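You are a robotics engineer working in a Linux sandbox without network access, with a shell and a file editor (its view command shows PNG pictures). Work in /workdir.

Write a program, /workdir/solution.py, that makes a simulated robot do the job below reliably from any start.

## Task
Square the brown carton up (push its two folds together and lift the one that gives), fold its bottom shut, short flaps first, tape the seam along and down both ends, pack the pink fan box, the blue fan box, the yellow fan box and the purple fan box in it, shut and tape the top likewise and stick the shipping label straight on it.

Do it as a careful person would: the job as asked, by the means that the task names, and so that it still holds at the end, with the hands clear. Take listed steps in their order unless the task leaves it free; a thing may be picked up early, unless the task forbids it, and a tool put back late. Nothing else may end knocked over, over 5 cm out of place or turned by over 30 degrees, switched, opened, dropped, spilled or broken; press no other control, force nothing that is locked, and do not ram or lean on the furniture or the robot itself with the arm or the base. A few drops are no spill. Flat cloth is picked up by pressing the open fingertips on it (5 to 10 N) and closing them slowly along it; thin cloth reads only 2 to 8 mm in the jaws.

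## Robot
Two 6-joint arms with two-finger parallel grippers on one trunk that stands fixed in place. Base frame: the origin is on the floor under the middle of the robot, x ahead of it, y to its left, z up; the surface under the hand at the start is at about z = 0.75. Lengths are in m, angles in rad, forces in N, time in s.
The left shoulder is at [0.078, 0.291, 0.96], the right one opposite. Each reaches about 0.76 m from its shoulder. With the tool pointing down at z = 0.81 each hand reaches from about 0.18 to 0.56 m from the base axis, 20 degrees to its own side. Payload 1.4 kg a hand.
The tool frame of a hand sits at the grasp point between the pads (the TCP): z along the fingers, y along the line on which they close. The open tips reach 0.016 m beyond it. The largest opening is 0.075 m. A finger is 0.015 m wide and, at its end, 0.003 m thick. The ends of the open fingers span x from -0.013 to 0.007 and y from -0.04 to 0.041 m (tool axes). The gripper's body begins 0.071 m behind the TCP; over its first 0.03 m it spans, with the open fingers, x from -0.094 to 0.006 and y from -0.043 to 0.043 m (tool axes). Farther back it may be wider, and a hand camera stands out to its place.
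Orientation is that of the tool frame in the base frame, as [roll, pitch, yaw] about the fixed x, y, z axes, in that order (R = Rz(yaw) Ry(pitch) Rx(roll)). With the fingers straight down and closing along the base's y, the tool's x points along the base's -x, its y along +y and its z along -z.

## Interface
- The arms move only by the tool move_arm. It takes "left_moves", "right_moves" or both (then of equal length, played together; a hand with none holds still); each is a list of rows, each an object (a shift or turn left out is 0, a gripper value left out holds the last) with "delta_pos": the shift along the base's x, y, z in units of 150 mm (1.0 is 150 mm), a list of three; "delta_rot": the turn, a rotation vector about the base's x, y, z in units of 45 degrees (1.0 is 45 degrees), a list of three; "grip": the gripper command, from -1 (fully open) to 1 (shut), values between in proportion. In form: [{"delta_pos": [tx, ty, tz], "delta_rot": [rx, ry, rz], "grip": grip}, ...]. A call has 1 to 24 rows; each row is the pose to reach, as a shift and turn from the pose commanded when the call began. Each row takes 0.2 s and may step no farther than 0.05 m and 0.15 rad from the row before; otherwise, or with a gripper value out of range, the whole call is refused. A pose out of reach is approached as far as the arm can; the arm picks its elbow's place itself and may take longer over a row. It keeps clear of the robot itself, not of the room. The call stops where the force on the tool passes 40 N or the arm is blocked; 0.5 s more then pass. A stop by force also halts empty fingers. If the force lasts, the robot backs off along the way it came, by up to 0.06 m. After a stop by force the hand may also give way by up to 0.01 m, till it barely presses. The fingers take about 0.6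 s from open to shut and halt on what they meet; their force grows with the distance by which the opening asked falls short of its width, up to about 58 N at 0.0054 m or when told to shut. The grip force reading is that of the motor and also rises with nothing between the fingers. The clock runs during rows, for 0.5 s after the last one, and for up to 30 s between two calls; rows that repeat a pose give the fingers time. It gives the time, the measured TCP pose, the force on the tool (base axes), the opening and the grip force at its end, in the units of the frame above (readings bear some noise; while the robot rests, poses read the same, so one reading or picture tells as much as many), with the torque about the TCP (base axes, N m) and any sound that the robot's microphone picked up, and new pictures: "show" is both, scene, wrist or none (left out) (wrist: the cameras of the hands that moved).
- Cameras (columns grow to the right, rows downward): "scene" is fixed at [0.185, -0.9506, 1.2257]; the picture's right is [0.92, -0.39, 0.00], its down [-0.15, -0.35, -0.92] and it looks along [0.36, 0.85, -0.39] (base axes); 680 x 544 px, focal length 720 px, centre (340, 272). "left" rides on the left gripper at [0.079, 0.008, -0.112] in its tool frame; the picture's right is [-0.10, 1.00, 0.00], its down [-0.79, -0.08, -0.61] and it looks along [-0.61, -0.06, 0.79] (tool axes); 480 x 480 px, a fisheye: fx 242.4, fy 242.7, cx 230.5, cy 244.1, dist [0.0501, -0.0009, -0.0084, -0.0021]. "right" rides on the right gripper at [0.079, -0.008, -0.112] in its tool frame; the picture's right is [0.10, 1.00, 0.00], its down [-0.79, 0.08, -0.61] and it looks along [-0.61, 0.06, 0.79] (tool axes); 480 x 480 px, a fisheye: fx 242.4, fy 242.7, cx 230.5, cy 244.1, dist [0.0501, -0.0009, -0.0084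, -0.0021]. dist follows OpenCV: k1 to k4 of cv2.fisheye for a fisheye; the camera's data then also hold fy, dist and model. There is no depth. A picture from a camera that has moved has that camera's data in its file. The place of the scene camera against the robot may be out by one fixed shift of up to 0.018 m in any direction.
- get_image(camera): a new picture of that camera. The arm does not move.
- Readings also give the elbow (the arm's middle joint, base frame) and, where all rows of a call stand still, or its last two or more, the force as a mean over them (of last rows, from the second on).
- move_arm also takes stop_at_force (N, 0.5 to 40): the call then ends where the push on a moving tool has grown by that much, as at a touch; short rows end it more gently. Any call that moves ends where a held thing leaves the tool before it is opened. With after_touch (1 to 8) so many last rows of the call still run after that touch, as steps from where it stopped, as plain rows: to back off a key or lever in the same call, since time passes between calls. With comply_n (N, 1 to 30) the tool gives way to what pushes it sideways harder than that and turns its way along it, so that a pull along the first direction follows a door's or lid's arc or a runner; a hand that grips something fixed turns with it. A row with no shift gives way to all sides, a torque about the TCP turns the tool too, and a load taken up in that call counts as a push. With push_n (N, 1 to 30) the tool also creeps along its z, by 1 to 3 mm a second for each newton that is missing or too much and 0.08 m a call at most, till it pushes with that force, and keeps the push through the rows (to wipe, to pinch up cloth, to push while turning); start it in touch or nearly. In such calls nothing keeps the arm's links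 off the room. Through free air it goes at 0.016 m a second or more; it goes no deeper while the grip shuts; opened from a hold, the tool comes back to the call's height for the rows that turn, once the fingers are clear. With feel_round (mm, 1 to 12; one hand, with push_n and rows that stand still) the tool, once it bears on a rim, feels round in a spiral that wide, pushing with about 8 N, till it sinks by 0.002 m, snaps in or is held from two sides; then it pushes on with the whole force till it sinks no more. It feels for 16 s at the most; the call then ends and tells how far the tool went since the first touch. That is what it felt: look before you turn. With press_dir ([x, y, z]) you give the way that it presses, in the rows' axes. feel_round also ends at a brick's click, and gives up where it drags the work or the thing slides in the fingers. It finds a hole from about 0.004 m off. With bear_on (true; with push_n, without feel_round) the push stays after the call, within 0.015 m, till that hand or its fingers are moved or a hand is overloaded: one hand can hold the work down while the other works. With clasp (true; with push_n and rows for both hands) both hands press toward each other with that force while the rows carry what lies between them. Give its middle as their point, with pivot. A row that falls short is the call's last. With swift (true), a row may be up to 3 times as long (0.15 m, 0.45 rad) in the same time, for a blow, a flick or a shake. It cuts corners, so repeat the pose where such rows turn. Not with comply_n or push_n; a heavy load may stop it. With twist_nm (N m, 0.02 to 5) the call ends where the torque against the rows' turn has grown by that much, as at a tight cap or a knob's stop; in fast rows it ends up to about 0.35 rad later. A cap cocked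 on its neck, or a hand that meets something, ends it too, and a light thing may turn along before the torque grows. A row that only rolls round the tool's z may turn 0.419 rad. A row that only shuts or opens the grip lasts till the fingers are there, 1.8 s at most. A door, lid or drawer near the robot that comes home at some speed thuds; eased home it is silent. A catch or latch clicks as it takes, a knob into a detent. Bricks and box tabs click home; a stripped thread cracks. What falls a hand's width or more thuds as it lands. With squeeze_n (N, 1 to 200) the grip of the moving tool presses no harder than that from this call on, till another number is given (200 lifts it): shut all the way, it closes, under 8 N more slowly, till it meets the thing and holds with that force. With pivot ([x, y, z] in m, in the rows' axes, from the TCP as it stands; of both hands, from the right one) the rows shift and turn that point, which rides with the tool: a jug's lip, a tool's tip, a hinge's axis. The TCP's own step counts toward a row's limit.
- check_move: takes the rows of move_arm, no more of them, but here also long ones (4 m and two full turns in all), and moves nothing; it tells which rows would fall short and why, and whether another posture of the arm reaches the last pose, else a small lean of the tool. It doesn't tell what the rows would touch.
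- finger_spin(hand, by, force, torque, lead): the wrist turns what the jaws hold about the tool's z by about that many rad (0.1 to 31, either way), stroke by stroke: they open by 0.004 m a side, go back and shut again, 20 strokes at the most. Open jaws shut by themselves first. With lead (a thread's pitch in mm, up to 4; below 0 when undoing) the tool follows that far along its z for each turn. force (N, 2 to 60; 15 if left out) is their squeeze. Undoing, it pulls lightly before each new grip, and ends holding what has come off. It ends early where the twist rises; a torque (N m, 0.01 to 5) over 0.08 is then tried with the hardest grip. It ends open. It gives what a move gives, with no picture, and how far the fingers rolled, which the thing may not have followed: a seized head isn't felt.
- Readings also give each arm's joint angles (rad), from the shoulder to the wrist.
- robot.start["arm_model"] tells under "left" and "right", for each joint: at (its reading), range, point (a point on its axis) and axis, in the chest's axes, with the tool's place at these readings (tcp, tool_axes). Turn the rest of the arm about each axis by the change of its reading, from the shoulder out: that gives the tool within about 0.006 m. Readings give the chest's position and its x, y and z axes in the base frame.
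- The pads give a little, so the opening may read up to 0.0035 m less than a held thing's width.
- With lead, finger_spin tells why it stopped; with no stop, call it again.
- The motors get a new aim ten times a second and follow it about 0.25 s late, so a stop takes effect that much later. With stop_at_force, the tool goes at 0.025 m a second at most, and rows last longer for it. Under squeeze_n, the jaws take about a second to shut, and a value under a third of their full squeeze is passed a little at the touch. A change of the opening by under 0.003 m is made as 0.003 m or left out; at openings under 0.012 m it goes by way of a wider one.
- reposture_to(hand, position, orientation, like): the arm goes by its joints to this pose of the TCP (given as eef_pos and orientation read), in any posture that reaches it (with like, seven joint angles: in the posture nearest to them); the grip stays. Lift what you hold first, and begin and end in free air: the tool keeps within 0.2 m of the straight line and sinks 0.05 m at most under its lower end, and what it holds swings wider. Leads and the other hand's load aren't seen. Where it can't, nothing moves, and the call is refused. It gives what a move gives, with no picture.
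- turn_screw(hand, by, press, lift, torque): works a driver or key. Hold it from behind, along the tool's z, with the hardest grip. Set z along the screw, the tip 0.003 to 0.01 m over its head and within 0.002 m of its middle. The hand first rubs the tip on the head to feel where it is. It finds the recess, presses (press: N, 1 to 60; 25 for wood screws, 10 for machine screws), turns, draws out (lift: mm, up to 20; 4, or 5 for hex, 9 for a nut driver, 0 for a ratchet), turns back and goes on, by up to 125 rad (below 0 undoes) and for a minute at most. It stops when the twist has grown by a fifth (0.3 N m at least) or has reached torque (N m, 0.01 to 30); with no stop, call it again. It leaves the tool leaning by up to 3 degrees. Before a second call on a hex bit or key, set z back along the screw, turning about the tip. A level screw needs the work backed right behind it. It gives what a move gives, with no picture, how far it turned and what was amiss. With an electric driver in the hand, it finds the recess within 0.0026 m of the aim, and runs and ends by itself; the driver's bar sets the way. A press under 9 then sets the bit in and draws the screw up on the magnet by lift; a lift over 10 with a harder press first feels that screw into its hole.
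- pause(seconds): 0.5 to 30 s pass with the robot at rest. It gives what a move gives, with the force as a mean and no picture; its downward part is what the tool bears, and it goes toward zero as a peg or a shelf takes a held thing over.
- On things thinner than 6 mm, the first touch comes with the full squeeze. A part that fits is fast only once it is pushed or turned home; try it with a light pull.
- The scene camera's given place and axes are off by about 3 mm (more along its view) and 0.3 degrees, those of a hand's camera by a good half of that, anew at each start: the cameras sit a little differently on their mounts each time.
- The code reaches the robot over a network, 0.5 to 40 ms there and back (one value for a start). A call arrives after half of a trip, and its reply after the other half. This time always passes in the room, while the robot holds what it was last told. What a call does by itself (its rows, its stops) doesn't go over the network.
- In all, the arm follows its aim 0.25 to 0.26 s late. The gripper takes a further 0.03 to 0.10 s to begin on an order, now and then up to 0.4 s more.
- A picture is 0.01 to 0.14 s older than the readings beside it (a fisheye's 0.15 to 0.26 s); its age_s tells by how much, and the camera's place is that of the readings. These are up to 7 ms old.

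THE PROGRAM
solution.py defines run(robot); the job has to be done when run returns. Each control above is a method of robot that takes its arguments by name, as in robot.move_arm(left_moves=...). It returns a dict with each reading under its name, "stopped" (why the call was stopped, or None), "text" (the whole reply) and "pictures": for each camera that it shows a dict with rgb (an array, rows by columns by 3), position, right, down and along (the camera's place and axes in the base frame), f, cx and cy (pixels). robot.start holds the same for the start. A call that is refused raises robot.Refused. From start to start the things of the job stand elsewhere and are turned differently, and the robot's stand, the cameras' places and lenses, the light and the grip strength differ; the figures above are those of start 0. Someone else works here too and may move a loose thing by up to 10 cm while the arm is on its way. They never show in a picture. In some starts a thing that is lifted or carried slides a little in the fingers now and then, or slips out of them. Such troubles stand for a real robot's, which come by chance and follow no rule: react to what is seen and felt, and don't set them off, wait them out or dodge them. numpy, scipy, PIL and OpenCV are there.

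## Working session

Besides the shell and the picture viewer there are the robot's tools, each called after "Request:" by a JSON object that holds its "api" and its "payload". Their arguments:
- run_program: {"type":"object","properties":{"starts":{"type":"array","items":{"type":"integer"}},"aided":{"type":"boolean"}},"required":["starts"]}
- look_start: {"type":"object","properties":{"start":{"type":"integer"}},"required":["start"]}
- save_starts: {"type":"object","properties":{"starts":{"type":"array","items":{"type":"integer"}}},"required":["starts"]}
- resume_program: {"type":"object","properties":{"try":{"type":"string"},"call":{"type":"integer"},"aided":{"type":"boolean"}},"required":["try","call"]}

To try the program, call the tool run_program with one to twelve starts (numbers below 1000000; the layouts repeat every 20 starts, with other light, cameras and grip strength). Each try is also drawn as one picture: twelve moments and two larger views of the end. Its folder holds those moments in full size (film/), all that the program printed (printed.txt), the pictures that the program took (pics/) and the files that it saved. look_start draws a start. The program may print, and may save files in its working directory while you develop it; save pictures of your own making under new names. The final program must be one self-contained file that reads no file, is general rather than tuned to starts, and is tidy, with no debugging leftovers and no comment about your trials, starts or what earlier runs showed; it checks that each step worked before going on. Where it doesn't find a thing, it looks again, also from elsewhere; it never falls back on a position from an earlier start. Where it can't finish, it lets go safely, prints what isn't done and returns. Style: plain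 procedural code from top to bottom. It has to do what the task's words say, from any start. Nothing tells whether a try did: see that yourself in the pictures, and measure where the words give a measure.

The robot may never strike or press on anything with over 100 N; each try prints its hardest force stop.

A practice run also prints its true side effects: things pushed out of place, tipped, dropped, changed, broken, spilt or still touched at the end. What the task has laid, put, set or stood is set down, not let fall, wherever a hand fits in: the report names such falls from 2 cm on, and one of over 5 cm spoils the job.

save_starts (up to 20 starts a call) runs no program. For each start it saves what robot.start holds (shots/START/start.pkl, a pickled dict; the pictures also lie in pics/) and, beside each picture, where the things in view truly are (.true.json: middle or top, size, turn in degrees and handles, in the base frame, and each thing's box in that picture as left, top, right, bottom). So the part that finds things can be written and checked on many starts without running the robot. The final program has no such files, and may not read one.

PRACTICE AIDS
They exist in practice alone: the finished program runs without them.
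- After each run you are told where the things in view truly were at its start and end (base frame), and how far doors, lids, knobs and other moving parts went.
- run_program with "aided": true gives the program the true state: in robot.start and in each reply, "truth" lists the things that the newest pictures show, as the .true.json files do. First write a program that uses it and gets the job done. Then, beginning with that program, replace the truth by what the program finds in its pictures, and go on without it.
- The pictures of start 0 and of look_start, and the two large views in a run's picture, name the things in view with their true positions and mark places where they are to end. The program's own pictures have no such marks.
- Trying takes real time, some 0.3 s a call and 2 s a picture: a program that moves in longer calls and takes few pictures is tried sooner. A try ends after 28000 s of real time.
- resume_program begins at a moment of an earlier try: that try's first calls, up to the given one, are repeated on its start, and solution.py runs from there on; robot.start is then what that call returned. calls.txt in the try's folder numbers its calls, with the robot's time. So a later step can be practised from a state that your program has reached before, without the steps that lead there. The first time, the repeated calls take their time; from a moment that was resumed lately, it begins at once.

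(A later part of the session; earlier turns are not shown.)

```bash
cd /workdir; cat parts/p6_clasp.py parts/p7_flaps.py parts/p8_tape.py
```

```text
# ---------------------------------------------------------------- carrying the carton between both hands

CLASP = 7.


def carried(carton, side, roll, swing, place):
    """Poses of the carton while it is lifted, rolled about one wall's normal, swung about the vertical and set down."""
    way = []
    for share in (0, .25, .5, .75, 1):
        R = Rz(swing * share) @ carton.R @ turned(OUTWARD[side] * np.radians(roll * share))
        way.append(on_table(carton, *(carton.at[:2] + (place - carton.at[:2]) * share), R))
    height = max(max(step.at[2] for step in way) + .02, way[0].at[2] + .05, way[-1].at[2] + .05)
    return [(way[0].at, way[0].R)] + [(vec(*step.at[:2], height), step.R) for step in way] + [(way[-1].at, way[-1].R)]


def clasp_options(hand, carton, side, offset, way, blocks, spread):
    """Fingertips on a wall: spread ones steer the carton, shut ones are a pivot."""
    own = carton_at(NONE, np.eye(3), 90, carton.upper, carton.lower)
    middle, facing, half = own.plates[side]
    opening = WIDEST if spread else .002
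    at, R = [np.array(column) for column in zip(*(way[:1] + way + way[-1:]))]
    tips = at + R @ (middle + offset) + R @ facing[:, 0] * np.r_[.03, [.005] * len(way), .03][:, None]
    if spread:
        frames = R @ facing
        holds = [(spin, tilt, 0) for spin, tilt in product(range(0, 360, 15), (-40, -34, -27, -15, 0, 15, 27, 34, 40))
                 if (abs(offset @ facing) + abs(Rx(spin)[:, 1]) * .04 < half - .008)[1:].all()]
    else:
        frames = np.array([Rz(heading(normal)) for normal in R @ facing[:, 0]])
        holds = list(product(range(-60, 61, 30), (-55, -40), (-90, -45, 0, 45, 90)))
    axes = frames @ np.array([Rx(spin) @ Ry(tilt - 90) @ Rz(twist) for spin, tilt, twist in holds])[:, None]
    for n in np.flatnonzero(joints_for(hand, tips, axes)[1].min(1) > .08):
        limp = spread and max(carton.upper + carton.lower) < 45
        slippery = np.interp(abs(holds[n][1]), [27, 34, 40], [0, .003, .02]) if spread else .008 * (holds[n][1] < -45)
        choice = option(hand, list(zip(tips, axes[n])), blocks, opening, side=side,
                        bonus=-.015 * abs(sin(holds[n][0])) * limp - slippery - np.linalg.norm(offset) / 10)
        choice.hold = holds[n], I(offset, 1000)  # dev
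        if choice.room > 0:
            near = np.concatenate([(choice.balls[..., :3] - at[:, None]) @ R, choice.balls[..., 3:]], -1)
            if gap_to_blocks(near[:, ~FINGERTIPS], own.plates).min() > .004:
                yield choice


def clasp_plans(carton, side, roll, swing, place):
    way, blocks = carried(carton, side, roll, swing, place), obstacles('carton')
    sides = dict(zip(HANDS, (side, (side + 2) % 4)))
    room = min(gap_of(carton_at(*step, 90, carton.upper, carton.lower).plates, blocks + FIXED) for step in way[2:])
    plans = []
    for hand, along, through in product(HANDS, (0, -.035, .035), (0, -.02, .02)) if room > 0 else ():
        offset = OUTWARD[side - 1] * along + UP * through
        steering = list(clasp_options(hand, carton, sides[hand], offset, way, blocks, True))
        pivots = list(clasp_options(OTHER[hand], carton, sides[OTHER[hand]], offset, way, blocks, False)) if steering else []
        plans += pairings(*(steering, pivots)[::SIDE[hand]], most=12)
    for plan in plans:
        plan.way, plan.room = way, min(plan.room, room)
    return plans


def carry_carton(plan):
    """Clasps the carton by two walls and takes it along a way. Tells whether it stayed between the hands."""
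    hands = (plan.left, plan.right)
    width = np.linalg.norm(plan.left.poses[1][0] - plan.right.poses[1][0])

    def go(numbers, force, sink=0., step=.01):
        move(step, **{c.hand: [(*shifted(c.poses[n], -sink * UP), -force * plan.way[n - 1][1] @ OUTWARD[c.side])
                               for n in numbers] for c in hands})
        note(list(numbers), force, I(span() - width, 1000), *[I(pose(h)[0] - arms[h].goal[0], 1000) for h in HANDS])  # dev
        return abs(span() - width) < .018

    say('clasp', I(plan.room, 1000), plan.left.hold, plan.right.hold, plan.left.opening)  # dev
    for choice in hands:
        travel(choice.hand, choice.poses[0], opening=choice.opening)
    settle(*HANDS)
    go([1], .5)
    held = go([1], CLASP) and go([2], CLASP)
    if held:
        held = go(range(3, 7), CLASP, step=.02)
        go([7], CLASP * held, .002)
        update_carton(at=plan.way[-1][0], R=plan.way[-1][1])
        move(.01, **{c.hand: [pose(c.hand), c.poses[8]] for c in hands})
    else:
        move(.01, **{c.hand: c.poses[0] for c in hands})
    return held


def turn_carton(sides, roll, yaws):
    """Rolls the carton about a wall's normal onto the work place, with the first of these yaws that leaves the arms room."""
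    carton, plans = things['carton'], []
    for shift, yaw, side in product(((0, 0), (0, .04), (.03, .04), (-.03, .04), (.02, .08)), yaws, sides):
        swing = wrapped(yaw + 90 * side - heading(carton.R @ OUTWARD[side]))
        plans += clasp_plans(carton, side, roll, swing, link.work[:2] + shift)
        if any(plan.room > .008 and plan.bonus > -.017 for plan in plans):
            break
    say('turn', yaw, shift)  # dev
    plan = best_of(plans, 'turn the carton')
    carry_carton(plan)
    at, R = plan.way[-1]
    see_carton(shears=True, others=[carton, on_table(carton, *at[:2], R @ turned(OUTWARD[plan.left.side] * np.radians(-roll)))])
    carton = things['carton']
    if carton.R[2, 2] < -.9:
        update_carton(R=carton.R @ Rx(180), shear=180 - carton.shear, upper=carton.lower, lower=carton.upper)


def stand_up():
    for _ in attempts('stand the carton up'):
        if things['carton'].R[2, 2] > .9:
            return
        turn_carton([LEFT], 90, (link.work[2], 20, 0))


def to_work(slack=3):
    """Brings the upright carton to where it is worked on, unless it stands about right."""
    for tries in attempts('bring the carton into place', 5):
        carton = things['carton']
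        if max(np.linalg.norm(carton.at[:2] - link.work[:2]) / .006, abs(carton.angle - link.work[2])) < slack + tries ** 2 / 2:
            return
        turn_carton([LEFT, FAR], 0, link.work[2] + vec(1, 8, 14))


def top_height():
    """Feels how high the carton is in its middle, down to a little under its rim."""
    carton = things['carton']
    probes = [option('right', [(vec(*carton.at[:2], TABLE + z), Rz(yaw) @ Ry(-lean) @ DOWN) for z in (.21, .15)],
                     obstacles('carton')) for yaw, lean in product((0, 30), (10, 20))]
    rest('left')
    above, below = best_of(probes, 'feel into the carton').poses
    travel('right', above, opening=.002)
    settle('right')
    move(.01, right=below)
    height = pose('right')[0][2] - TABLE
    say('top', I(height, 1000), I(felt('right')))  # dev
    move(right=above)
    return height


def flip():
    """Rolls the carton over in two steps. Its outline hardly shows which side is open, so a finger makes sure."""
    for _ in attempts('turn the carton over', 10):
        carton = things['carton']
        if carton.lower[FAR] > 45:
            if top_height() < .163:
                to_work()
                return
            update_carton(upper=carton.lower, lower=carton.upper)
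            see_carton(shears=True)
        turn_carton([FAR], 90, (50, 60, 70, 40))


# ---------------------------------------------------------------- the flaps

CREASE = (.38, .23, .38, .23)
STRADDLE = .04
PAST_LEVEL = (115, 135, 153)


def folding_pose(side, way, angle, along, lean, pitch, twist):
    """Fingertips that push an upper flap inward (way 1) or outward (-1) at this angle, with the force that it takes."""
    carton = things['carton']
    middle, facing, _ = carton.plates[side]
    depth = np.interp(angle, [30, 110], [.022, .04 if side in (LEFT, RIGHT) else .022])
    flap, finger = Ry(-angle), Ry(-way * max(way * angle, -lean))
    tip = vec(0, along, HINGE[side]) + flap[:, 2] * FLAP + finger @ [.005 * way, 0, -depth]
    effort = ([0, 55], [0, 1]) if carton.upper[side] < -25 else ([0, 15, 45], [0, 1.3, 1])
    force = CREASE[side] / (FLAP - depth) * np.interp(way * (angle - carton.upper[side]), *effort)
    push = -way * force / (finger[:, 0] @ flap[:, 0]) * facing @ finger[:, 0]
    return middle + facing @ tip, facing @ Ry(way * lean) @ Rx(pitch) @ Rz(twist) @ DOWN, push


def folding_option(hand, side, end, along, leans, pitches, twist, blocks, beyond=()):
    """A way to bend an upper flap to an angle and perhaps on through further ones. It starts above the flap's edge."""
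    start = min(things['carton'].upper[side], 85)
    way = np.sign(end - start)
    poses = [folding_pose(side, way, angle, along, *[np.interp(way * angle, [20, 90], pair) for pair in (leans, pitches)], twist)
             for angle in np.r_[np.linspace(start, end, 7), beyond]]
    poses.insert(0, shifted(poses[0], things['carton'].R @ OUTWARD[side] * .022 * way))
    poses.insert(0, shifted(poses[0], -.04 * poses[0][1][:, 2]))
    return option(hand, poses, blocks, along=along, pitch=pitches[1], bonus=leans[0] / 5000 - abs(along) / 20,
                  hold=(along, leans, pitches, twist),  # dev
                  )


def short_flap_options(hand, beyond):
    side, carton = LEFT if hand == 'left' else RIGHT, things['carton']
    blocks = obstacles('carton') + [carton.plates[4 + 2 * FAR], shifted(carton.plates[4 + 2 * NEAR], -.012 * UP)]
    s = SIDE[hand]
    leans = ((20, 5), (28, 16)) if hand == 'left' else ((20, 5), (10, 5), (5, 0))
    for lean, first, last, twist in product(leans, (8, -8, -25, 25), (8, 16, 0, -10), (-90, -115)):
        yield folding_option(hand, side, 95, s * .042, lean, (s * first, s * last), s * twist, blocks, beyond)


def reach_flaps(*choices):
    for choice in choices:
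        say('fold', choice.hand, choice.hold, I(choice.room, 1000))  # dev
        travel(choice.hand, choice.poses[0], opening=max(choice.opening, .002))
    move(.015, **{choice.hand: choice.poses[1] for choice in choices})
    settle(*[choice.hand for choice in choices])


def fold(**ways):
    """Takes flaps round, pushing harder where one lags. A hand that is not named takes up the level part of the push."""
    effort = dict.fromkeys(ways, 1)
    backing = {hand: arms[hand].goal for hand in HANDS if hand not in ways}
    for row in zip(*ways.values()):
        for _ in range(4):
            goals = {hand: (p, R, force * effort[hand]) for hand, (p, R, force) in zip(ways, row)}
            level = sum(force for _, _, force in goals.values()) * [1, 1, 0]
            if not move(.012, **goals, **{hand: (p, R, force * UP - level) for hand, (p, R, force) in backing.items()}):
                raise Stuck('a flap is jammed')
            short = {hand: (p - pose(hand)[0]) @ force / max(np.linalg.norm(force), 1) for hand, (p, _, force) in goals.items()}
            effort = {hand: np.clip(effort[hand] + 25 * short[hand], .8, 2) for hand in ways}
            if max(short.values()) < .005:
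                break
        lag(_, I(list(effort.values()), 100))  # dev
        if max(map(abs, short.values())) > .027:
            raise Stuck('a flap does not follow the fingers')


def leave_flaps(*choices):
    ways = {hand: [(*arms[hand].goal[:2], arms[hand].goal[2] * UP)] * 3 for hand in HANDS}
    move(.015, **{**ways, **{choice.hand: [choice.poses[n][:2] for n in (8, 6, 0)] for choice in choices}})
    lag('out')  # dev


def set_flaps(angles):
    update_carton(upper=[angles.get(side, angle) for side, angle in enumerate(things['carton'].upper)])


def fold_short_flaps():
    """Folds both short flaps in at once, so that the carton stays put, and so far that they spring back to level."""
    plan = best_of(pairings(*[short_flap_options(hand, PAST_LEVEL) for hand in HANDS]), 'fold the short flaps')
    reach_flaps(plan.left, plan.right)
    fold(left=plan.left.poses[2:], right=plan.right.poses[2:])
    wait(10)
    leave_flaps(plan.left, plan.right)
    set_flaps({LEFT: 90, RIGHT: 90})


def long_flap_plan():
    blocks = obstacles('carton')
    far = [folding_option('left', FAR, 90, along, (lean, 8), (pitch, -36), -90, blocks)
           for along, lean, pitch in product((.02, .035), (25, 15), (-30, -45, -55))]
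    near = [folding_option('right', NEAR, 90, along, (first, lean), (pitch, pitch), twist, blocks)
            for along, lean, pitch, twist in product((.01, .03), (42, 35), (0, -15, -30), (180, 150))
            for first in ((lean,) if things['carton'].upper[NEAR] > -25 else (30, 20, 10))]
    return best_of(pairings(far, near), 'fold the long flaps')


def straddle(plan):
    """The left hand, which holds the far flap, spreads its fingers over the seam and frees the right hand."""
    carton = things['carton']
    R = carton.R @ Rx(plan.left.pitch) @ Rz(-90) @ DOWN
    finger = carton.at + carton.R @ [STRADDLE / 2, plan.left.along, HINGE[FAR] + .005]
    tipped = turned(carton.R[:, 1] * .25) @ R
    opening = STRADDLE + np.clip((pose('left')[0] - finger) @ carton.R[:, 0] - .01, 0, .015)
    move(.012, grip={'left': opening}, hold=2, left=(finger - tipped[:, 1] * opening / 2, tipped, -7 * UP))
    lag('spread')  # dev
    move(.012, left=(finger - R[:, 1] * opening / 2, R, -15 * UP))
    lag('straddle')  # dev
    move(.015, right=[plan.right.poses[-1][:2], shifted(plan.right.poses[-1][:2], carton.R @ [-.03, -.03, .05])])
    set_flaps({FAR: 90, NEAR: 90})
    lag('alone')  # dev


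def fold_long_flaps():
    """While the far flap is folded, the right hand backs the carton straight opposite, or else it would spin."""
    plan = long_flap_plan()
    reach_flaps(plan.left, plan.right)
    opposite = things['carton'].R @ [0, plan.left.along + plan.right.along - .005, -.028]
    move(.012, right=[shifted(at, opposite) for at in plan.right.poses[1:3]])
    fold(left=plan.left.poses[2:])
    move(.015, left=[(*plan.left.poses[-1][:2], -16 * UP)] * 2,
         right=[shifted(plan.right.poses[1], opposite), plan.right.poses[1]])
    fold(right=plan.right.poses[2:])
    straddle(plan)


def short_bottom():
    to_work()
    fold_short_flaps()
    see_carton(flaps=(FAR, NEAR), shears=True)
    to_work(5)


def shut_top():
    """The right short flap comes to lie on a box and cannot be creased further, so the right hand keeps it down."""
    see_carton(flaps=(FAR, NEAR))
    to_work(6)
    long = long_flap_plan()
    short = best_of(pairings(short_flap_options('left', PAST_LEVEL), short_flap_options('right', ())), 'fold the short flaps')
    carton = things['carton']
    flaps = [carton_at(carton.at, carton.R, upper=[angle] * 4).plates[4 + 2 * FAR] for angle in range(0, 91, 10)]
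    blocks = obstacles('carton') + flaps + [carton.plates[4 + 2 * NEAR]]
    props = [option('right', [folding_pose(RIGHT, 1, 96, short.right.along, lean, pitch, twist)] * 9, blocks,
                    bonus=-np.hypot(lean, pitch) / 5000,
                    hold=(lean, pitch, twist),  # dev
                    )
             for lean, pitch, twist in product((5, 15, 25, 35), (0, -12, 12, 24), (115, 150, 180))]
    props = [pair.right for pair in pairings([short.left], props) if pair.room > .005]
    prop = best_of(pairings([long.left], props), 'hold the short flap down').right
    say('prop', prop.hold, I(prop.room, 1000))  # dev
    reach_flaps(short.left, short.right)
    fold(left=short.left.poses[2:9], right=short.right.poses[2:])
    move(.012, right=(*prop.poses[0][:2], -16 * UP))
    lag('prop')  # dev
    fold(left=short.left.poses[9:])
    wait(10)
    leave_flaps(short.left)
    set_flaps({LEFT: 90, RIGHT: 90})
    reach_flaps(long.left)
    fold(left=long.left.poses[2:])
    move(.015, left=(*long.left.poses[-1][:2], -16 * UP), right=prop.poses[0][:2])
    set_flaps({FAR: 90})
    move(.015, right=shifted(prop.poses[0][:2], .03 * UP))
    lag('free')  # dev
    reach_flaps(long.right)
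    fold(right=long.right.poses[2:])
    straddle(long)


# ---------------------------------------------------------------- the tape gun

ROLLER = .0125
GUN_BALLS = np.array([(x, y, z, .013) for x, y in ((0, 0), (-.012, .015), (-.04, 0), (-.07, 0)) for z in (-.016, .016)]
                     + [(*(ROLL_AT + .027 * Rz(angle)[:, 0]), .03) for angle in range(0, 360, 60)]
                     + [(x, .034, 0, .017) for x in (-.22, -.255, -.29)])


def gun_load(lean, turn, tilt=0):
    R = Rx(-tilt) @ Ry(-lean) @ Rz(turn) @ DOWN
    return load_of(((vec(-.187, .034, -.004) if turn else vec(-.205 + lean / 2000, .034, 0)) + R @ TIP, R), GUN_BALLS, 4.3, vec(-.12, .05, 0), .022)


def gun_over(carton, y, z, slope, x=0.):
    """The gun with its roller y along the seam and z over the shut flaps, and its handle rising at a slope."""
    return carton.at + carton.R @ [x, y, HINGE[FAR] + .002 + z], carton.R @ Rz(-90) @ Ry(slope) @ Rx(90)


END = HALF[1] + .002 + ROLLER
TAPE_WAY = ((-END - .02, -.045, 87), (-END, .025, 82), (-.05, ROLLER, 70), (0, ROLLER, 55), (.05, ROLLER, 46),
            (.1, ROLLER, 38), (END, ROLLER, 36), (END, -.045, 36), (END, -.045, 58), (END + .015, -.045, 36))


def gun_grasps(turn, spots):
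    blocks = obstacles('gun')
    options = [grasp_option('right', gun_load(lean, turn), spots, blocks, AROUND_HANDLE)
               for lean in ((20, 14) if turn else (25, 15, 5))]
    if turn or ranked(options):
        return options
    return [grasp_option('right', gun_load(lean, 0, tilt), spots, blocks, AROUND_HANDLE) for lean, tilt in ((25, 14), (-3, 0))]


def parking_spot(gun, places, turns):
    """The best of these places to move the gun to, where the hand can then take it with each of these turns."""
    blocks, spots = obstacles('gun') + reserved(), []
    for place in places:
        spot = gun_lying(*place)
        spot.room, spot.bonus = room_for(spot, blocks), -spot.at[1] / 20
        for turn, where in [(turn, [spot]) for turn in turns] + [(0, [gun, spot])]:
            if spot.room > 0:
                spot.room = min(spot.room, max(choice.room for choice in gun_grasps(turn, where)))
        spots.append(spot)
    return best_of(spots, 'move the gun')


def move_gun(spot):
    relocate('gun', best_of(gun_grasps(0, [things['gun'], spot]), 'grip the gun'))


def ready_gun():
    """Turns the gun on the table till the hand can take it the other way round, as taping needs."""
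    for _ in attempts('turn the gun'):
        gun = things['gun']
        if gap_of(gun.blocks, reserved()) > -.01 and ranked(gun_grasps(180, [gun])):
            return
        move_gun(parking_spot(gun, product(np.arange(.22, .52, .02), np.arange(-.68, -.42, .02), range(30, 91, 10)), [180]))


def take_gun():
    for _ in attempts('take the gun'):
        ready_gun()
        choice = best_of(gun_grasps(180, [things['gun']]), 'grip the gun')
        if fetch('gun', choice, holding(choice.grip, *gun_over(things['carton'], *TAPE_WAY[0]))):
            return


def gun_hand(*place):
    return holding(arms['right'].taken.grip, *gun_over(things['carton'], *place))


def roll(*steps):
    """Moves the gun through (y, z, slope, push along the seam, push down)."""
    way = [(*gun_hand(y, z, slope), things['carton'].R @ [0, along, -down]) for y, z, slope, along, down in steps]
    if not (arms['right'].load and move(.008, right=way)) or behind('right') > .035:
        raise Stuck('the gun is off its way')
    lag(I(np.array(steps[-1]) * [1000, 1000, 1, 1, 1]), true_gun())  # dev


def holding_options():
    """The left fingertips on the far flap, where they steady the carton and let the gun pass."""
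    carton, load = things['carton'], arms['right'].load
    gun = option('right', [gun_hand(*place) for place in TAPE_WAY[2:]], [], load.width, load)
    passing = np.array([commanded_shape('right', *at) for at in gun.poses])
    for along, turn, lean, twist in product(np.arange(-.055, .1, .035), (-115, -123, -131, -140), (52, 60, 68), (0, 30, 60)):
        at = carton.at + carton.R @ [.066, along, HINGE[FAR] + .008], carton.R @ Rz(turn) @ Ry(-lean) @ Rz(twist) @ DOWN
        choice = option('left', [shifted(at, .025 * UP), at, (*at, -13 * UP)], obstacles('carton'))
        if choice.room > 0:
            choice.room = min(choice.room, gap_between(choice.balls[1], gun.balls).min(),
                              gap_between(commanded_shape('left', *choice.poses[2]), passing).min() - APART)
        choice.hold = I(along, 1000), turn, lean, twist  # dev
        yield choice


def tape_seam():
    """Rolls the tape up the right end, along the seam and down the left end, and tips the gun there to cut it."""
    link.heard = ''
    for tries in attempts('make the tape stick', 3):
        roll((-END, -.045, 87, 0, 0))
        roll((-END, -.045, 87, 5 + tries, 0))
        roll((-END, -.01, 87, 4 + tries, 0))
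        if 'rip' in link.heard:
            break
    roll((-END - .002, -.008, 87, 0, 0), (-END - .002, .025, 82, 0, 0), (-END + .025, .025, 70, 0, 0))
    roll((-END + .025, ROLLER, 70, 0, 0), (-END + .025, ROLLER, 70, 0, 9), (-END + .035, ROLLER, 73, 0, 9))
    hold = best_of(holding_options(), 'steady the carton')
    say('hold', hold.hold, I(hold.room, 1000))  # dev
    move(.015, left=[arms['left'].goal[:2], shifted(arms['left'].goal[:2], things['carton'].R @ [0, .025, .02])])
    lag('off')  # dev
    move(.015, grip={'left': .002}, left=hold.poses[0])
    move(.01, left=hold.poses[1:])
    roll((-.05, ROLLER, 70, 0, 8), (0, ROLLER, 55, 0, 7), (END - .025, ROLLER, 38, 0, 7))
    roll((END - .02, ROLLER, 38, 0, 0), (END + .004, ROLLER, 38, 0, 0), (END + .004, -.03, 36, 0, 0))
    roll((END, -.03, 36, -4, 1))
    roll((END, -.045, 36, -4, 2))
    for slope in (45, 55, 62):
        roll((END + max(0, .024 * sin(slope) - .011 * cos(slope) - ROLLER), -.045, slope, -4, 1))
    roll((END + .004, -.045, 55, 0, 0), (END + .015, -.045, 36, 0, 0))


def lay_gun_down():
    move(.015, left=[arms['left'].goal[:2], shifted(arms['left'].goal[:2], .03 * UP)])
    move(.015, right=gun_hand(END + .015, .03, 45, -.06))
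    lag('free')  # dev
    put_back('right')


def check_tape():
    """Each hand looks for the tape on its half of the seam and down its end of the carton."""
    carton = see_carton()
    link.robot.get_image(camera='scene')  # dev
    half = [(x, y, HINGE[FAR] + .002) for x in (-.008, .008) for y in np.linspace(0, .11, 8)]
    end = [(x, HALF[1] + .002, HINGE[FAR] - z) for x in (-.008, .008) for z in np.linspace(.01, .03, 8)]
    for hand in HANDS:
        points, views = carton.at + vec(1, SIDE[hand], 1) * [half, end] @ carton.R.T, []
        for _ in attempts('tape the %s end of the seam' % hand, 3):
            views += look(hand, np.vstack(points)[::4], views, 45, SIDE[hand] * carton.R[:, 1])
            taped = [sampled(view, cv2.dilate(evidence(view, ['orange']), np.ones((5, 5))), points) > .3 for view in views]
            keep('taped', views, points); say('tape', hand, I(np.mean(taped, -1), 100))  # dev
            if taped and np.any(taped, 0).mean(1).min() > .7:
                break


def seal():
    """Tapes the flaps that the left hand holds down. Where it has had to let go, they are folded again first."""
    if arms['left'].goal[2][2] > -10:
        to_work(6)
        fold_long_flaps()
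    take_gun()
    tape_seam()
    lay_gun_down()
    check_tape()


def put_gun_back():
    home = link.gun_home.place
    for _ in attempts('put the gun back'):
        gun = things['gun']
        if np.linalg.norm(gun.blocks[0][0] - link.gun_home.blocks[0][0]) < .035 and abs(wrapped(gun.place[2] - home[2])) < 22:
            return
        spots = []
        for x, y, turn in product((0, -.02, .02), (0, -.02, .02), (0, -10, 10, -20, 20)):
            spot = gun_lying(*(link.gun_home.blocks[0][0] + Rz(home[2] + turn) @ (HANDLE_AT - ROLL_AT))[:2] + [x, y], home[2] + turn)
            spot.room = min(max(choice.room for choice in gun_grasps(0, [gun, spot])), gap_of(spot.blocks, obstacles('gun')), .01)
            spot.bonus = -np.hypot(x, y) / 5 - abs(turn) / 3000
            spots.append(spot)
        move_gun(best_of(spots, 'put the gun back'))
```

```bash
cd /workdir; cat parts/p9_pack.py parts/pa_label.py parts/pz_run.py parts/dev.py mk.py
```

```text
# ---------------------------------------------------------------- the fan boxes

BOX_BALLS = np.array([(x, y, 0, .02) for x in (-.045, -.015, .015, .045) for y in (-.008, .008)])
BERTHS = ((-.052, -.056, 0), (.015, -.03, 0), (.042, .02, 0), (-.043, -.044, BOX[2]))
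WORK_PLACES = ((.4, -.16, 38), (.42, -.16, 40), (.385, -.16, 35), (.37, -.16, 32), (.39, -.11, 39), (.39, -.08, 42))


def box_load(lean, turn):
    return load_of((Rz(turn) @ [-.014, 0, .006], Rz(turn) @ Ry(-lean) @ DOWN), BOX_BALLS, .5, NONE, BOX[1])


BOX_GRIPS = [(hand, box_load(lean, turn)) for hand, lean, turn in product(HANDS, (0, 15, 30, 45), (0, 180))]


def box_spots(blocks, rate=lambda box: .012):
    """The free spots for a box, each with the room that a function gives it."""
    spots = []
    for x, y, angle in product(np.arange(.22, .6, .025), np.arange(-.1, .45, .025), range(0, 180, 30)):
        spot = box_at(x, y, angle)
        room = room_for(spot, blocks) - .01
        if room > 0:
            room = min(room, rate(spot))
            spots += [Record(**vars(box_at(x, y, angle + turn)), room=room, bonus=(y - x) / 50) for turn in (0, 180)]
    return spots


def box_grasps(box, blocks):
    return ranked(grasp_option(hand, load, [box], blocks, AROUND_BOX) for hand, load in BOX_GRIPS)


def moving_options(name, spots, later=()):
    """Ways to take a box to one of these spots, best to one where some later blocks leave room to grip it again."""
    blocks, options = obstacles(name), []
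    for spot, grasp in product(ranked(spots), box_grasps(things[name], blocks)):
        choice = grasp_option(grasp.hand, grasp.grip, [things[name], spot], blocks, AROUND_BOX)
        if choice.room > 0:
            choice.name, choice.room = name, min(choice.room, spot.room) - .004
            choice.bonus = spot.bonus - .02 * (gap_to_blocks(choice.balls[2:], later).min() < .015)
        options += ranked([choice])
        if len(options) > 200:
            break
    return options


def dragging_options(name):
    """Fingertips on a box's top that draw it toward the left shoulder."""
    box, blocks = things[name], obstacles(name)
    for swerve, length in product((0, -25, 25, -50, 50), (.08, .04)):
        pull = length * Rz(heading(SHOULDER['left'] - box.at) + swerve)[:, 0]
        tip = box.at + BOX[2] / 2 * UP - box.R[:, 1] * (box.R[:, 1] @ unit(pull)) * .008
        free = min(room_for(box_at(*box.place + pull * share), blocks) for share in (.5, 1))
        for hand, turn, lean, twist in product(HANDS, (0, -45, 45), (30, 38), (0, -60, 60, -105, 105)) if free > 0 else ():
            R = Rz(heading(box.at - SHOULDER[hand]) + turn) @ Ry(-lean) @ Rz(twist) @ DOWN
            choice = option(hand, [(p, R) for p in (tip + .03 * UP, tip, tip + pull, tip + pull + .03 * UP)], blocks,
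                            name=name, bonus=length * cos(swerve) / 4, way=unit(pull))
            choice.room = min(choice.room, free)
            yield choice


def drag(choice):
    name, hand, (above, start, end, off) = choice.name, choice.hand, choice.poses
    before = things[name]
    rest(OTHER[hand])
    travel(hand, above, opening=.002)
    settle(hand)
    if np.linalg.norm(find_again(name, hand).at - before.at) < .01:
        force = 2.5 * choice.way - 5 * UP
        move(.006, **{hand: [start, (*start, -5 * UP), (*start, force), (*end, force)]})
        say('drag', name, I(choice.room, 1000), I(end[0] - start[0], 1000), I(pose(hand)[0] - end[0], 1000))  # dev
        things[name] = box_at(*before.place + (pose(hand)[0] - start[0]) * [1, 1, 0])
        move(.015, **{hand: [pose(hand), off]})
        find_again(name, hand)


def move_box(choice):
    rest(OTHER[choice.hand])
    relocate(choice.name, choice)


def shift_box(name, spots):
    """Takes a box to one of these spots. If it cannot be gripped, it is drawn nearer or a neighbour makes way."""
    options = moving_options(name, spots)
    drags = [] if options else ranked(dragging_options(name))
    if drags:
        drag(drags[0])
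    else:
        zone = [block(things[name].at, things[name].R, BOX + .16)]
        for other in () if options else BOXES[BOXES.index(name) + 1:]:
            if gap_of(things[other].blocks, zone) < 0:
                options += moving_options(other, box_spots(obstacles(other) + zone))
        move_box(best_of(options, 'reach the %s box' % name))


def splay_near_flap():
    """Bends the near flap out of the way of the hand's camera, while the left hand holds the carton by the far flap."""
    carton, blocks = things['carton'], obstacles('carton')
    centre, axes, _ = carton.plates[4 + 2 * FAR]
    pinches = []
    for along, pitch in product((.02, .04, .06), (-25, -35, -45)):
        at = centre + axes[:, 1] * along, axes @ Rx(pitch) @ Rz(-90) @ DOWN
        pinches.append(option('left', [shifted(at, .06 * UP)] + [at] * 8, blocks, .04, bonus=-along / 10,
                              hold=(along, pitch),  # dev
                              ))
    pulls = [folding_option('right', NEAR, -108, along, (lean, 0), (pitch, pitch), twist, blocks)
             for along, lean, pitch, twist in product((-.02, 0, .02), (8, 0), (0, -15, -30), (180, 150, 120))]
    plan = best_of(pairings(pinches, pulls), 'open the carton wide')
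    reach_flaps(plan.left, plan.right)
    set_jaws(squeeze=30, left=0)
    move(.01, left=(*plan.left.poses[1], -6 * UP))
    fold(right=plan.right.poses[2:])
    leave_flaps(plan.right)
    set_flaps({NEAR: -57})
    move(.01, left=plan.left.poses[1])
    set_jaws(left=.04)
    move(.02, left=plan.left.poses[0])
    see_carton(flaps=(FAR, NEAR))


def packing_grips(name, box):
    return [grasp_option('right', box_load(5, turn), [box], obstacles(name), AROUND_BOX) for turn in (0, 180)]


def box_inside(y, z):
    """A box at y along the carton and z over its floor."""
    carton = things['carton']
    return box_at(*(carton.at + carton.R @ [-.005, y, 0])[:2], carton.angle, TABLE + .008 + BOX[2] / 2 + z)


def inside(y, z):
    box = box_inside(y, z)
    return holding(box_load(5, 0), box.at, box.R)


def in_carton(box):
    return (abs((box.at - things['carton'].at) @ things['carton'].R) < HALF).all()


def stow(name, first, last, floor):
    """Lowers a box into the carton at one place along it, and slides it on to another, pushing its neighbours along."""
    move(.015, right=inside(first, floor + .006))
    settle('right')
    if not still_holds('right'):
        return False
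    move(.006, right=[inside(last, floor + .004), inside(last, floor - .003)])
    lag('in')  # dev
    release('right', box_inside(last, floor), BOX[1] + .007)
    move(.015, right=[inside(last, floor + .03), inside(first, .135)])
    return in_carton(find_again(name, 'right'))


def pack(name, berth):
    """Packs a box with the right hand, after it has been moved to where that hand can take it."""
    def rate(box):
        return max(choice.room for choice in packing_grips(name, box))

    for tries in attempts('pack the %s box' % name, 12):
        handy = rate(things[name]) > .003
        if in_carton(things[name]) and (tries > 6 or not handy):
            break
        if not handy:
            shift_box(name, box_spots(obstacles(name), rate))
            continue
        rest('left')
        if fetch(name, ranked(packing_grips(name, things[name]))[0], inside(berth[0], .135)) and stow(name, *berth):
            break
    del things[name]


def close_up_row():
    """Pushes the boxes on the floor together, which leaves room to crease the left flap."""
    travel('right', inside(.05, .135), opening=.002)
    move(.015, right=inside(.07, .03))
    move(.008, right=[inside(.07, 0), inside(.038, 0), inside(.06, .01)])
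    move(.015, right=inside(.04, .135))


def pack_boxes():
    for name, berth in zip(BOXES, BERTHS):
        if name in things:
            pack(name, berth)
            if name == BOXES[-2]:
                close_up_row()


def carton_at_work(place):
    return on_table(carton_at(NONE, np.eye(3), lower=[90] * 4), *place[:2], Rz(place[2]))


def clear_boxes():
    """Moves the boxes that lie in the reserved room or would be shut in behind the carton, as far as that can be done now."""
    def shut_in(name):
        return name not in moved and not box_grasps(things[name], obstacles('carton', *BOXES[:BOXES.index(name) + 1]) + walls)

    walls, moved = carton_at_work(link.work).blocks, []
    for _ in range(10):
        gaps = {name: gap_of(things[name].blocks, reserved()) for name in BOXES}
        options = ranked(choice for name, gap in gaps.items() if gap < -.003 or gap < .04 and shut_in(name)
                         for choice in moving_options(name, box_spots(obstacles(name) + reserved()), walls))
        drags = ranked(choice for name, gap in gaps.items() if gap < -.025 and not options
                       for choice in dragging_options(name) if choice.way[1] > .5)
        if options:
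            move_box(options[0])
            moved.append(options[0].name)
        elif drags:
            drag(drags[0])
        else:
            break
    rest(*HANDS)


def make_room():
    """Chooses where to work on the carton, and moves the boxes and the gun out of the way."""
    def room(place):
        fixed = things['label'].blocks + things['leaflet'].blocks
        return min(gap_of(carton_at_work(place).blocks, fixed), place[0] - things['table'].near - .09, .03)

    link.work = vec(*max(WORK_PLACES, key=room))
    say('work', I(link.work * [100, 100, 1]), I([gap_of(things[n].blocks, reserved()) for n in BOXES + ('gun',)], 1000))  # dev
    clear_boxes()
    for _ in attempts('move the gun aside'):
        gun = things['gun']
        if max(choice.room for choice in squaring_options(things['carton'], 'right', gun.blocks)) > .008:
            return
        move_gun(parking_spot(gun, gun.place + list(product((-.03, 0, .03), (-.03, -.05, -.07), (-20, -10, 0))), []))


def ready_table():
    ready_gun()
    clear_boxes()


# ---------------------------------------------------------------- the label

PINCH = .015
DROOP = 17
LABEL_BALLS = np.array([(*(Ry(DROOP) @ [x, y, 0] - [.04, 0, 0]), .012) for x in (0, .03, .06, .09) for y in (-.03, 0, .03)])


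def label_grip(at, R, slant, side, lean, back=0., up=0.):
    """Fingers above and below the near end of a label, coming in at a slant and bending that end up by a lean."""
    return at + R @ [PINCH - LABEL[0] / 2 - back, -.02 * sin(slant), up], R @ Ry(lean) @ Rz(slant) @ Ry(90) @ Rz(90 * side)


def label_plan():
    """A way to take the label that also lets the hand lay it along the seam, in the middle of a long flap."""
    label, carton, plans = things['label'], things['carton'], []
    blocks = obstacles('label') + label.blocks[:1]
    for grip in product(range(-45, 46, 15), (1, -1)):
        picks = [option('right', [label_grip(label.at, label.R, *grip, lean, back * cos(lean / 2), back * sin(lean / 2) + .002)
                                  for back in (.03, 0)], blocks, .04, lean=lean, bonus=-lean / 1000)
                 for lean in range(0, 51, 5)]
        lays = []
        for flap, way, lean in product((-1, 1), (-1, 1), range(20, 51, 5)):
            spot = carton.at + carton.R @ [flap * .04, 0, HINGE[FAR] + .002], carton.R @ Rz(90 * way)
            steps = ((lean - 15, 0, .1), (lean - 15, -lean / 4000, .097 * sin(lean)), (lean - 8, -lean / 10000, lean / 1100),
                     (lean, 0, .008), (lean, 0, .012), (lean, .04, .02))
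            lays.append(option('right', [label_grip(*spot, *grip, *step) for step in steps], blocks, .002, spot=spot, lean=lean,
                               bonus=-lean / 1000))
        plans += [Record(pick=pick, lay=lay, grip=grip, room=min(pick.room, lay.room, .004),
                         bonus=pick.bonus + lay.bonus - abs(grip[0]) / 3000)
                  for pick, lay in product(ranked(picks), ranked(lays))]
    return best_of(plans, 'handle the label')


def see_label(at, R, views):
    """How far a label that is about at this pose is turned from it, or None if there is none."""
    x, match = fit(lambda x: [solid(block(at + [x[0], x[1], 0], Rz(x[2]) @ R, LABEL))], [NONE], [.004, .004, 4],
                   views, [whiteness(view) for view in views], vec(.02, .02, 20))
    keep('label', views, (at, R)); say('label', I(x * [1000, 1000, 1]), '%.2f' % match, *[I(DEV.T['shipping label'][k], f) for k, f in (('centre', 1000), ('yaw', 1), ('tilt', 1), ('foot_top_z', 1000)) if 'shipping label' in DEV.T])  # dev
    return x[2] if match > .5 else None


def take_label():
    """Peels the label off its feeder and brings it over the carton."""
    for _ in attempts('take the label', 4):
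        rest('left')
        look('right', corners_of(things['label'].blocks[1]), (), 70)
        label, plan = find_again('label', 'right'), label_plan()
        say('plan', plan.grip, plan.pick.lean, plan.lay.lean, I(plan.lay.spot[0], 1000), I(plan.room, 1e4))  # dev
        travel('right', plan.pick.poses[0], opening=.04)
        settle('right')
        move(.008, right=plan.pick.poses[1])
        settle('right')
        set_jaws(squeeze=20, right=0)
        move(.006, right=label_grip(label.at, label.R, *plan.grip, plan.pick.lean, .01, .1))
        arms['right'].load = load_of(label_grip(NONE, np.eye(3), *plan.grip, 0), LABEL_BALLS, 0, NONE, -.001)
        travel('right', plan.lay.poses[0], step=.02)
        settle('right')
        R = plan.lay.spot[1] @ Ry(plan.lay.lean - 15 + DROOP)
        at = plan.lay.poses[0][0] - R @ label_grip(NONE, np.eye(3), *plan.grip, 0)[0]
        if see_label(at, R, look('left', corners_of(block(at, R, LABEL)), (), 55)) is not None:
            return plan.lay
        arms['right'].load = None


def stick_label():
    """Lays the label down from its far end on, and draws the fingers out from under its near end."""
    lay = take_label()
    move(.008, right=lay.poses[1])
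    move(.004, right=lay.poses[2:4])
    arms['right'].load = None
    move(grip={'right': .013}, hold=3, right=lay.poses[4])
    move(.004, right=lay.poses[5])
    rest('left')
    smooth_label(*lay.spot)


def smooth_label(at, R):
    """Presses the whole label down with the fingertips, and looks whether it sits straight."""
    spots = [at + R @ [x, 0, 0] for x in np.linspace(.05, -.05, 9)]
    dabs = best_of((option('right', [(spot, R @ Ry(lean) @ Rz(turn) @ DOWN) for spot in spots], obstacles('carton'), .05,
                           bonus=-abs(lean) / 1000) for lean, turn in product((0, -10, 10, -20, 20), (0, 180))),
                   'smooth the label').poses
    travel('right', shifted(dabs[0], .03 * UP), opening=.015)
    settle('right')
    for opening in (.015, .05):
        move(grip={'right': opening}, hold=2, right=shifted(dabs[0], .015 * UP))
        move(.012, right=[step for dab in dabs for step in (shifted(dab, .012 * UP), dab, (*dab, -12 * UP), (*dab, -12 * UP),
                                                            shifted(dab, .012 * UP))])
    move(right=shifted(dabs[-1], .05 * UP))
    askew = see_label(at, R, look_around(corners_of(block(at, R, LABEL)), 70))
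    note('labelled')  # dev
    rest(*HANDS)
    if askew is None or abs(askew) > 8:
        raise Stuck('the label does not sit straight on the carton')


# ---------------------------------------------------------------- the job

STEPS = (('find the things', survey),
         ('make room on the table', make_room),
         ('square the carton up', square_up),
         ('lay the tape gun ready', ready_table),
         ('stand the carton on its head', stand_up),
         ('fold the short bottom flaps', short_bottom),
         ('fold the long bottom flaps', fold_long_flaps),
         ('tape the bottom', seal),
         ('turn the carton upright', flip),
         ('open its top wide', splay_near_flap),
         ('pack the fan boxes', pack_boxes),
         ('shut the top', shut_top),
         ('tape the top', seal),
         ('put the tape gun back', put_gun_back),
         ('stick the label on', stick_label))


def let_go():
    """Eases both hands off, sets down what they hold, takes them clear and looks how the carton stands."""
    for hand in HANDS:
        p, R = pose(hand)
        move(.01, **{hand: (p, R)})
        if not arms[hand].taken:
            arms[hand].load = None
            set_jaws(**{hand: max(jaws(hand), .02)})
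        move(.01, **{hand: (p - .02 * R[:, 2] + .02 * UP, R)})
    for hand in HANDS:
        if arms[hand].taken:
            put_back(hand)
        rest(hand)
    if opened():
        see_carton(flaps=[side for side, angle in enumerate(things['carton'].upper) if side in (FAR, NEAR) or angle < 85])


def succeeds(step):
    try:
        step()
    except (Stuck, link.robot.Refused) as trouble:
        print('Trouble:', trouble)
        say('TROUBLE', trouble, where(trouble))  # dev
        return False
    return True


def carry_out(step):
    for _ in range(3):
        if succeeds(step):
            return True
        succeeds(let_go)
    return False


def run(robot):
    connect(robot)
    undone = [what for what, _ in STEPS]
    for what, step in STEPS:
        if carry_out(step):
            undone.remove(what)
        elif step is not put_gun_back:
            break
    print('Not done: ' + ', '.join(undone) if undone else 'The carton is packed, taped and labelled.')
import pickle, os, traceback, time, copy
np.set_printoptions(precision=3, suppress=True, linewidth=200)
DEV = Record(calls=0, log=[], T={}, gauge=np.zeros(3), step='', kept=0)
def I(v, k=1): return ','.join('%.0f' % (x * k) for x in np.ravel(v))
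def say(*a):
    with open('dev.txt', 'a') as f: print('#%d' % DEV.calls, *a, file=f)
def variant(): return int(os.getcwd().split('start')[-1].split('_')[0]) // 20
class Spy:
    def __init__(s, r): s.r = r; s.start = r.start; s.Refused = r.Refused
    def __getattr__(s, n):
        def f(**k):
            r = getattr(s.r, n)(**k); DEV.calls += 1
            for t in r.get('truth', []) or []: DEV.T[t['name'].replace('brown carton ', '')] = dict(t, call=DEV.calls)
            DEV.log.append({a: b for a, b in r.items() if a != 'pictures'} | {'call': DEV.calls, 'step': DEV.step})
            if r.get('stopped'): say('STOP', r['stopped'][:150])
            if r.get('heard'): say('heard', r['heard'])
            for l in r.get('text', '').split('\n'):
                if 'out of reach' in l or 'leant' in l: say('!!', l[:12], l[-90:])
            return r
        return f
def keep(tag, views, extra=None):
    V = [Record(**{k: cv2.imencode('.png', x)[1] if k == 'rgb' else x for k, x in vars(v).items() if k not in ('colour', 'share', 'trust', 'hidden')}) for v in views]
    pickle.dump(dict(views=V, arms=arms, things=things, T=DEV.T, gauge=DEV.gauge, extra=extra, call=DEV.calls), open('k%04d_%s.pkl' % (DEV.calls, tag), 'wb'))
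def true_carton(T=None):
    T = T or DEV.T
    if not all(n in T for n in ('left wall', 'right wall', 'back wall')): return None
    l, r = np.array(T['left wall']['centre']), np.array(T['right wall']['centre']); y = unit(l - r)
    ax = -np.array(T['left wall']['axis']); x = unit(ax - y * (ax @ y))
    return (l + r) / 2 + DEV.gauge, np.column_stack([x, y, np.cross(x, y)])
def note(*tag):
    c = true_carton(); T = DEV.T
    say(*tag, *(('C', I(c[0], 1000), 'y%.0f/%.0f up%.0f' % (heading(c[1][:, 1]) - 90, np.degrees(np.arcsin(c[1][2, 1])), np.degrees(np.arccos(np.clip(c[1][2, 0], -1, 1)))), '' if T['left wall']['call'] == T['right wall']['call'] == DEV.calls else 'old') if c else ()),
        ' '.join('%s%.0f' % (''.join(w[0] for w in n.split()[:2]), t['now']) for n, t in sorted(T.items()) if 'now' in t and abs(t['now']) > 3.5 and ('flap' in n or n == 'left wall')),
        'F', I(link.reply['left_force']), I(link.reply['right_force']))
def where(e): return ' '.join('%s:%d' % (f.name, f.lineno) for f in traceback.extract_tb(e.__traceback__)[1:] if f.name not in ('succeeds', 'carry_out', 'attempts', 'best_of'))
def load_pose(hand):
    (p, R), grasp = pose(hand), arms[hand].load.grasp
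    return p - R @ grasp[1].T @ grasp[0], R @ grasp[1].T
def run(robot):
    connect(Spy(robot)); names = [s[1].__name__ for s in STEPS]
    if RESUME:
        a, t, d, extra = pickle.load(open(f'/workdir/runs/{RESUME}/c_{FIRST}.pkl', 'rb')); arms.update(a); things.update(t); vars(DEV).update(d); DEV.log = []; vars(link).update(extra)
        for h in HANDS:
            vars(arms[h]).setdefault('taken', None); link.gun_home = link.gun_home or things['gun']
            if behind(h) > .007: say('REPLAY OFF', h, I(behind(h), 1000)); arms[h].goal[2].any() or resync(h)
    try:
        for k in range(FIRST, min(LAST + 1, len(STEPS)) + 1):
            pickle.dump((arms, things, {**vars(DEV), 'log': []}, {a: b for a, b in vars(link).items() if a not in ('robot', 'reply')}), open(f'c_{k}.pkl', 'wb'))
            if k > min(LAST, len(STEPS) - 1): break
            DEV.step = names[k]; say('==', k, names[k], 't=%.0f' % link.reply['t'])
            if not carry_out(STEPS[k][1]) and names[k] != 'put_gun_back': say('FAIL'); break
        say('END t=%.0f' % link.reply['t'])
    except Exception as e:
        say('FAIL', type(e).__name__, e, where(e))
    pickle.dump(DEV.log, open('log.pkl', 'wb'))
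def lag(*tag): note(*tag, *['d' + I(things['carton'].R.T @ (pose(h)[0] - arms[h].goal[0]), 1000) for h in HANDS])
def true_gun():
    t = DEV.T.get('red tape gun')
    if not t or t['call'] != DEV.calls or not arms['right'].load: return ''
    at, R = load_pose('right')
    return 'h' + I(R.T @ (np.array(t['handles'][0]) + DEV.gauge - at) - HANDLE_AT, 1000)
#!/usr/bin/env python3
"""mk.py final | mk.py LAST [RUN FIRST] [extra.py]: builds solution.py; prints the resume call"""
import sys,glob,pickle
a=sys.argv[1:]; extra=[x for x in a if x.endswith('.py')]; a=[x for x in a if not x.endswith('.py')]
s=''.join(open(f).read() for f in sorted(glob.glob('/workdir/parts/p*.py')))
if a[0]=='final': s=''.join(l for l in s.splitlines(True) if not l.rstrip().endswith('# dev'))
else:
    run=glob.glob(f'/workdir/runs/{a[1]}*' if '_' not in a[1] else f'/workdir/runs/{a[1]}')[0].split('/')[-1] if len(a)>1 else None
    s+=open('/workdir/parts/dev.py').read()+''.join(open(f).read() for f in extra)+f"RESUME={run!r}; FIRST={a[2] if run else 0}; LAST={a[0]}\n"
    if run: print('resume',run,'call',pickle.load(open(f'/workdir/runs/{run}/c_{a[2]}.pkl','rb'))[2]['calls'])
compile(s,'solution.py','exec'); open('/workdir/solution.py','w').write(s)
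```

```bash
cd /workdir; cat off.py; cat x1.py; ls runs/067_start110/*.pkl; ls runs/065_*/k*inhand.pkl | head -30; cat ed.py; cat lat.py
```

```text
"""offline helpers: from off import *"""
import glob,pickle,sys,time
for _f in sorted(glob.glob('/workdir/parts/p*.py')): exec(compile(open(_f).read(),_f,'exec'))
np.set_printoptions(precision=3,suppress=True,linewidth=200)
def I(v,k=1): return ','.join('%.0f'%(x*k) for x in np.ravel(v))
def old_views(run):
    L=pickle.load(open(f'/workdir/runs/{run}/log.pkl','rb')); connect(Record(start=L[0])); V=[]; T={}
    for r in L:
        for t in r.get('truth',[]): T[t['name']]=t
        for h in HANDS:
            if h in r.get('pictures',{}): link.reply=r; V.append(newest_view(h))
    return V,T
def outline(im,view,b,col=(255,0,255),k=1):
    c,R,h=b
    for ax in range(3):
        for s,t in product((-1,1),(-1,1)):
            P=np.roll(np.c_[np.linspace(-1,1,12),np.full(12,s),np.full(12,t)],ax,1)*h@R.T+c
            cv2.polylines(im,[((pixels_of(view,P)+.5)*k*16-8).astype(np.int32)],False,col,1,cv2.LINE_AA,4)
def sheet(ims,cols,name='a',scale=1):
    h=max(i.shape[0] for i in ims); w=max(i.shape[1] for i in ims); W=np.zeros((h*((len(ims)+cols-1)//cols),w*cols,3),np.uint8)
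    for k,i in enumerate(ims): W[k//cols*h:k//cols*h+i.shape[0],k%cols*w:k%cols*w+i.shape[1]]=i if i.ndim==3 else i[...,None]
    cv2.imwrite(f'/workdir/pics/{name}.png',cv2.resize(W,None,fx=scale,fy=scale,interpolation=cv2.INTER_AREA)[...,::-1])
def kept(path):
    K=pickle.load(open(path,'rb')); arms.clear(); arms.update(K['arms']); things.clear(); things.update(K['things'])
    for v in K['views']: v.rgb=cv2.imdecode(v.rgb,1)
    return Record(**K)
def keep(*a): pass
def say(*a): print(*a)
note=say
def surveyed(s): return kept(glob.glob(f'/workdir/runs/03[67]_start{s}/k*survey.pkl')[0])
def top_view(views,z,x0=.1,x1=.95,y0=-.85,y1=.55,cell=.004):
    g=np.stack(np.meshgrid(np.arange(x1,x0,-cell),np.arange(y1,y0,-cell),[z],indexing='ij'),-1)[:,:,0]
    A=np.array([np.where(sampled(v,np.float32(~hidden(v)),g)[...,None]>.9,sampled(v,v.rgb,g),np.nan) for v in views])
    import warnings; warnings.simplefilter('ignore')
    return np.nan_to_num(np.nanmedian(A,0)).astype(np.uint8)
def load(s,k=1):
    run=glob.glob(f'/workdir/runs/03[67]_start{s}')[0] if isinstance(s,int) else '/workdir/runs/'+s
    a,t,D,x=pickle.load(open(run+f'/c_{k}.pkl','rb')); arms.update(a); things.clear(); things.update(t); vars(link).update(x); return Record(**D)
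def plan_picture(k=330,extra=(),title=''):
    W=np.full((int(.85*k),int(1.25*k),3),255,np.uint8)
    def P(p): return (int((.48-p[1])*k),int((.9-p[0])*k))
    col=dict(pink=(255,100,160),blue=(0,0,255),yellow=(200,180,0),purple=(140,0,200),carton=(160,100,0),gun=(255,0,0),label=(0,140,140))
    def draw(b,c): cv2.polylines(W,[cv2.convexHull(np.array([P(p) for p in corners_of(b)]))],True,c,1)
    for n,t in things.items():
        for b in t.blocks: draw(b,col.get(n,(130,130,130)))
    for b in extra: draw(b,(0,190,0))
    draw(FIXED[0],(0,0,0)); t=things['table']; cv2.polylines(W,[np.array([P((t.near,-1)),P((t.near,t.left)),P((1,t.left))])],False,(0,120,0),1)
    for h in HANDS: cv2.circle(W,P(SHOULDER[h]),int(.52*k),(215,215,215),1)
    cv2.putText(W,str(title),(5,20),0,.6,(0,0,0)); return W
def loadp(p):
    a,t,D,x=pickle.load(open(p,'rb')); arms.update(a); things.clear(); things.update(t); vars(link).update(x)
def tape_seam():
    roll((-END, -.045, 87, 0, 0)); roll((-END, -.045, 87, 5, 0))
    keep('x', snap('right','left')); link.robot.get_image(camera='scene'); say(I(np.degrees(strained('right')[0])))
    for s in (91,95):
        roll((-END, -.045, s, 5, 0)); say(I(np.degrees(strained('right')[0])))
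    roll((-END, -.045, 95, 9, 0))
    raise KeyError
runs/067_start110/c_7.pkl
runs/067_start110/k0223_gun.pkl
runs/067_start110/k0236_x.pkl
runs/067_start110/log.pkl
runs/065_start20/k0222_inhand.pkl
runs/065_start20/k0390_inhand.pkl
runs/065_start20/k0431_inhand.pkl
runs/065_start20/k0484_inhand.pkl
runs/065_start20/k0532_inhand.pkl
runs/065_start20/k0608_inhand.pkl
runs/065_start21/k0219_inhand.pkl
runs/065_start21/k0415_inhand.pkl
runs/065_start24/k0204_inhand.pkl
runs/065_start24/k0379_inhand.pkl
runs/065_start24/k0426_inhand.pkl
runs/065_start24/k0493_inhand.pkl
runs/065_start24/k0544_inhand.pkl
runs/065_start24/k0625_inhand.pkl
runs/065_start26/k0217_inhand.pkl
runs/065_start26/k0402_inhand.pkl
runs/065_start26/k0446_inhand.pkl
runs/065_start26/k0490_inhand.pkl
runs/065_start26/k0534_inhand.pkl
runs/065_start26/k0616_inhand.pkl
runs/065_start29/k0219_inhand.pkl
runs/065_start29/k0388_inhand.pkl
runs/065_start29/k0432_inhand.pkl
runs/065_start29/k0476_inhand.pkl
runs/065_start29/k0524_inhand.pkl
runs/065_start29/k0602_inhand.pkl
runs/065_start31/k0222_inhand.pkl
runs/065_start31/k0392_inhand.pkl
runs/065_start31/k0437_inhand.pkl
runs/065_start31/k0483_inhand.pkl
import glob
def _p(p): return glob.glob('/workdir/parts/'+p.replace('.py','')+'*.py')[0]
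def sub(p,*pairs):
    s=open(_p(p)).read()
    for a,b in zip(pairs[::2],pairs[1::2]):
        assert a in s,a
        s=s.replace(a,b)
    open(_p(p),'w').write(s)
def cut(p,a,b,new):
    s=open(_p(p)).read()
    i=s.index(a); j=s.index(b,i) if b else len(s)
    open(_p(p),'w').write(s[:i]+new+s[j:])
from off import *
import re
for d in sorted(glob.glob(f'runs/{sys.argv[1]}*')):
    if not glob.glob(d+'/log.pkl'): continue
    tag={}
    for l in open(d+'/dev.txt'):
        w=l.split()
        if re.fullmatch(r'(-?\d+,){4}-?\d+',w[1]) and not w[1].endswith(',0,0') and not re.search(r'-45,(55|62|45)',w[1]): tag[int(w[0][1:])]=w[1]
    T={}; o=d[-3:]
    for r in pickle.load(open(d+'/log.pkl','rb')):
        for t in r.get('truth') or []: T[t['name'].replace('brown carton ','')]=dict(t,call=r['call'])
        if r['call'] in tag:
            l,rr=np.array(T['left wall']['centre']),np.array(T['right wall']['centre']); y=unit(l-rr); y*=np.sign(y[1]); x=np.cross(y,UP); c=(l+rr)/2
            g=T['red tape gun']; a,b=(g['centre']-c)@x,(g['handles'][0]-c)@x
            if re.match(r'-136,-45',tag[r['call']]): o+='\n    '
            o+=' %3.0f/%3.0f%s'%((a+(a-b)*1.49)*1000,np.degrees((a-b)/.0945),('r' if 'rip' in (r.get('heard') or '') else ' ')) if g['call']==r['call'] else '    ?    '
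    print(o.replace('\n    ',' ',1))
```

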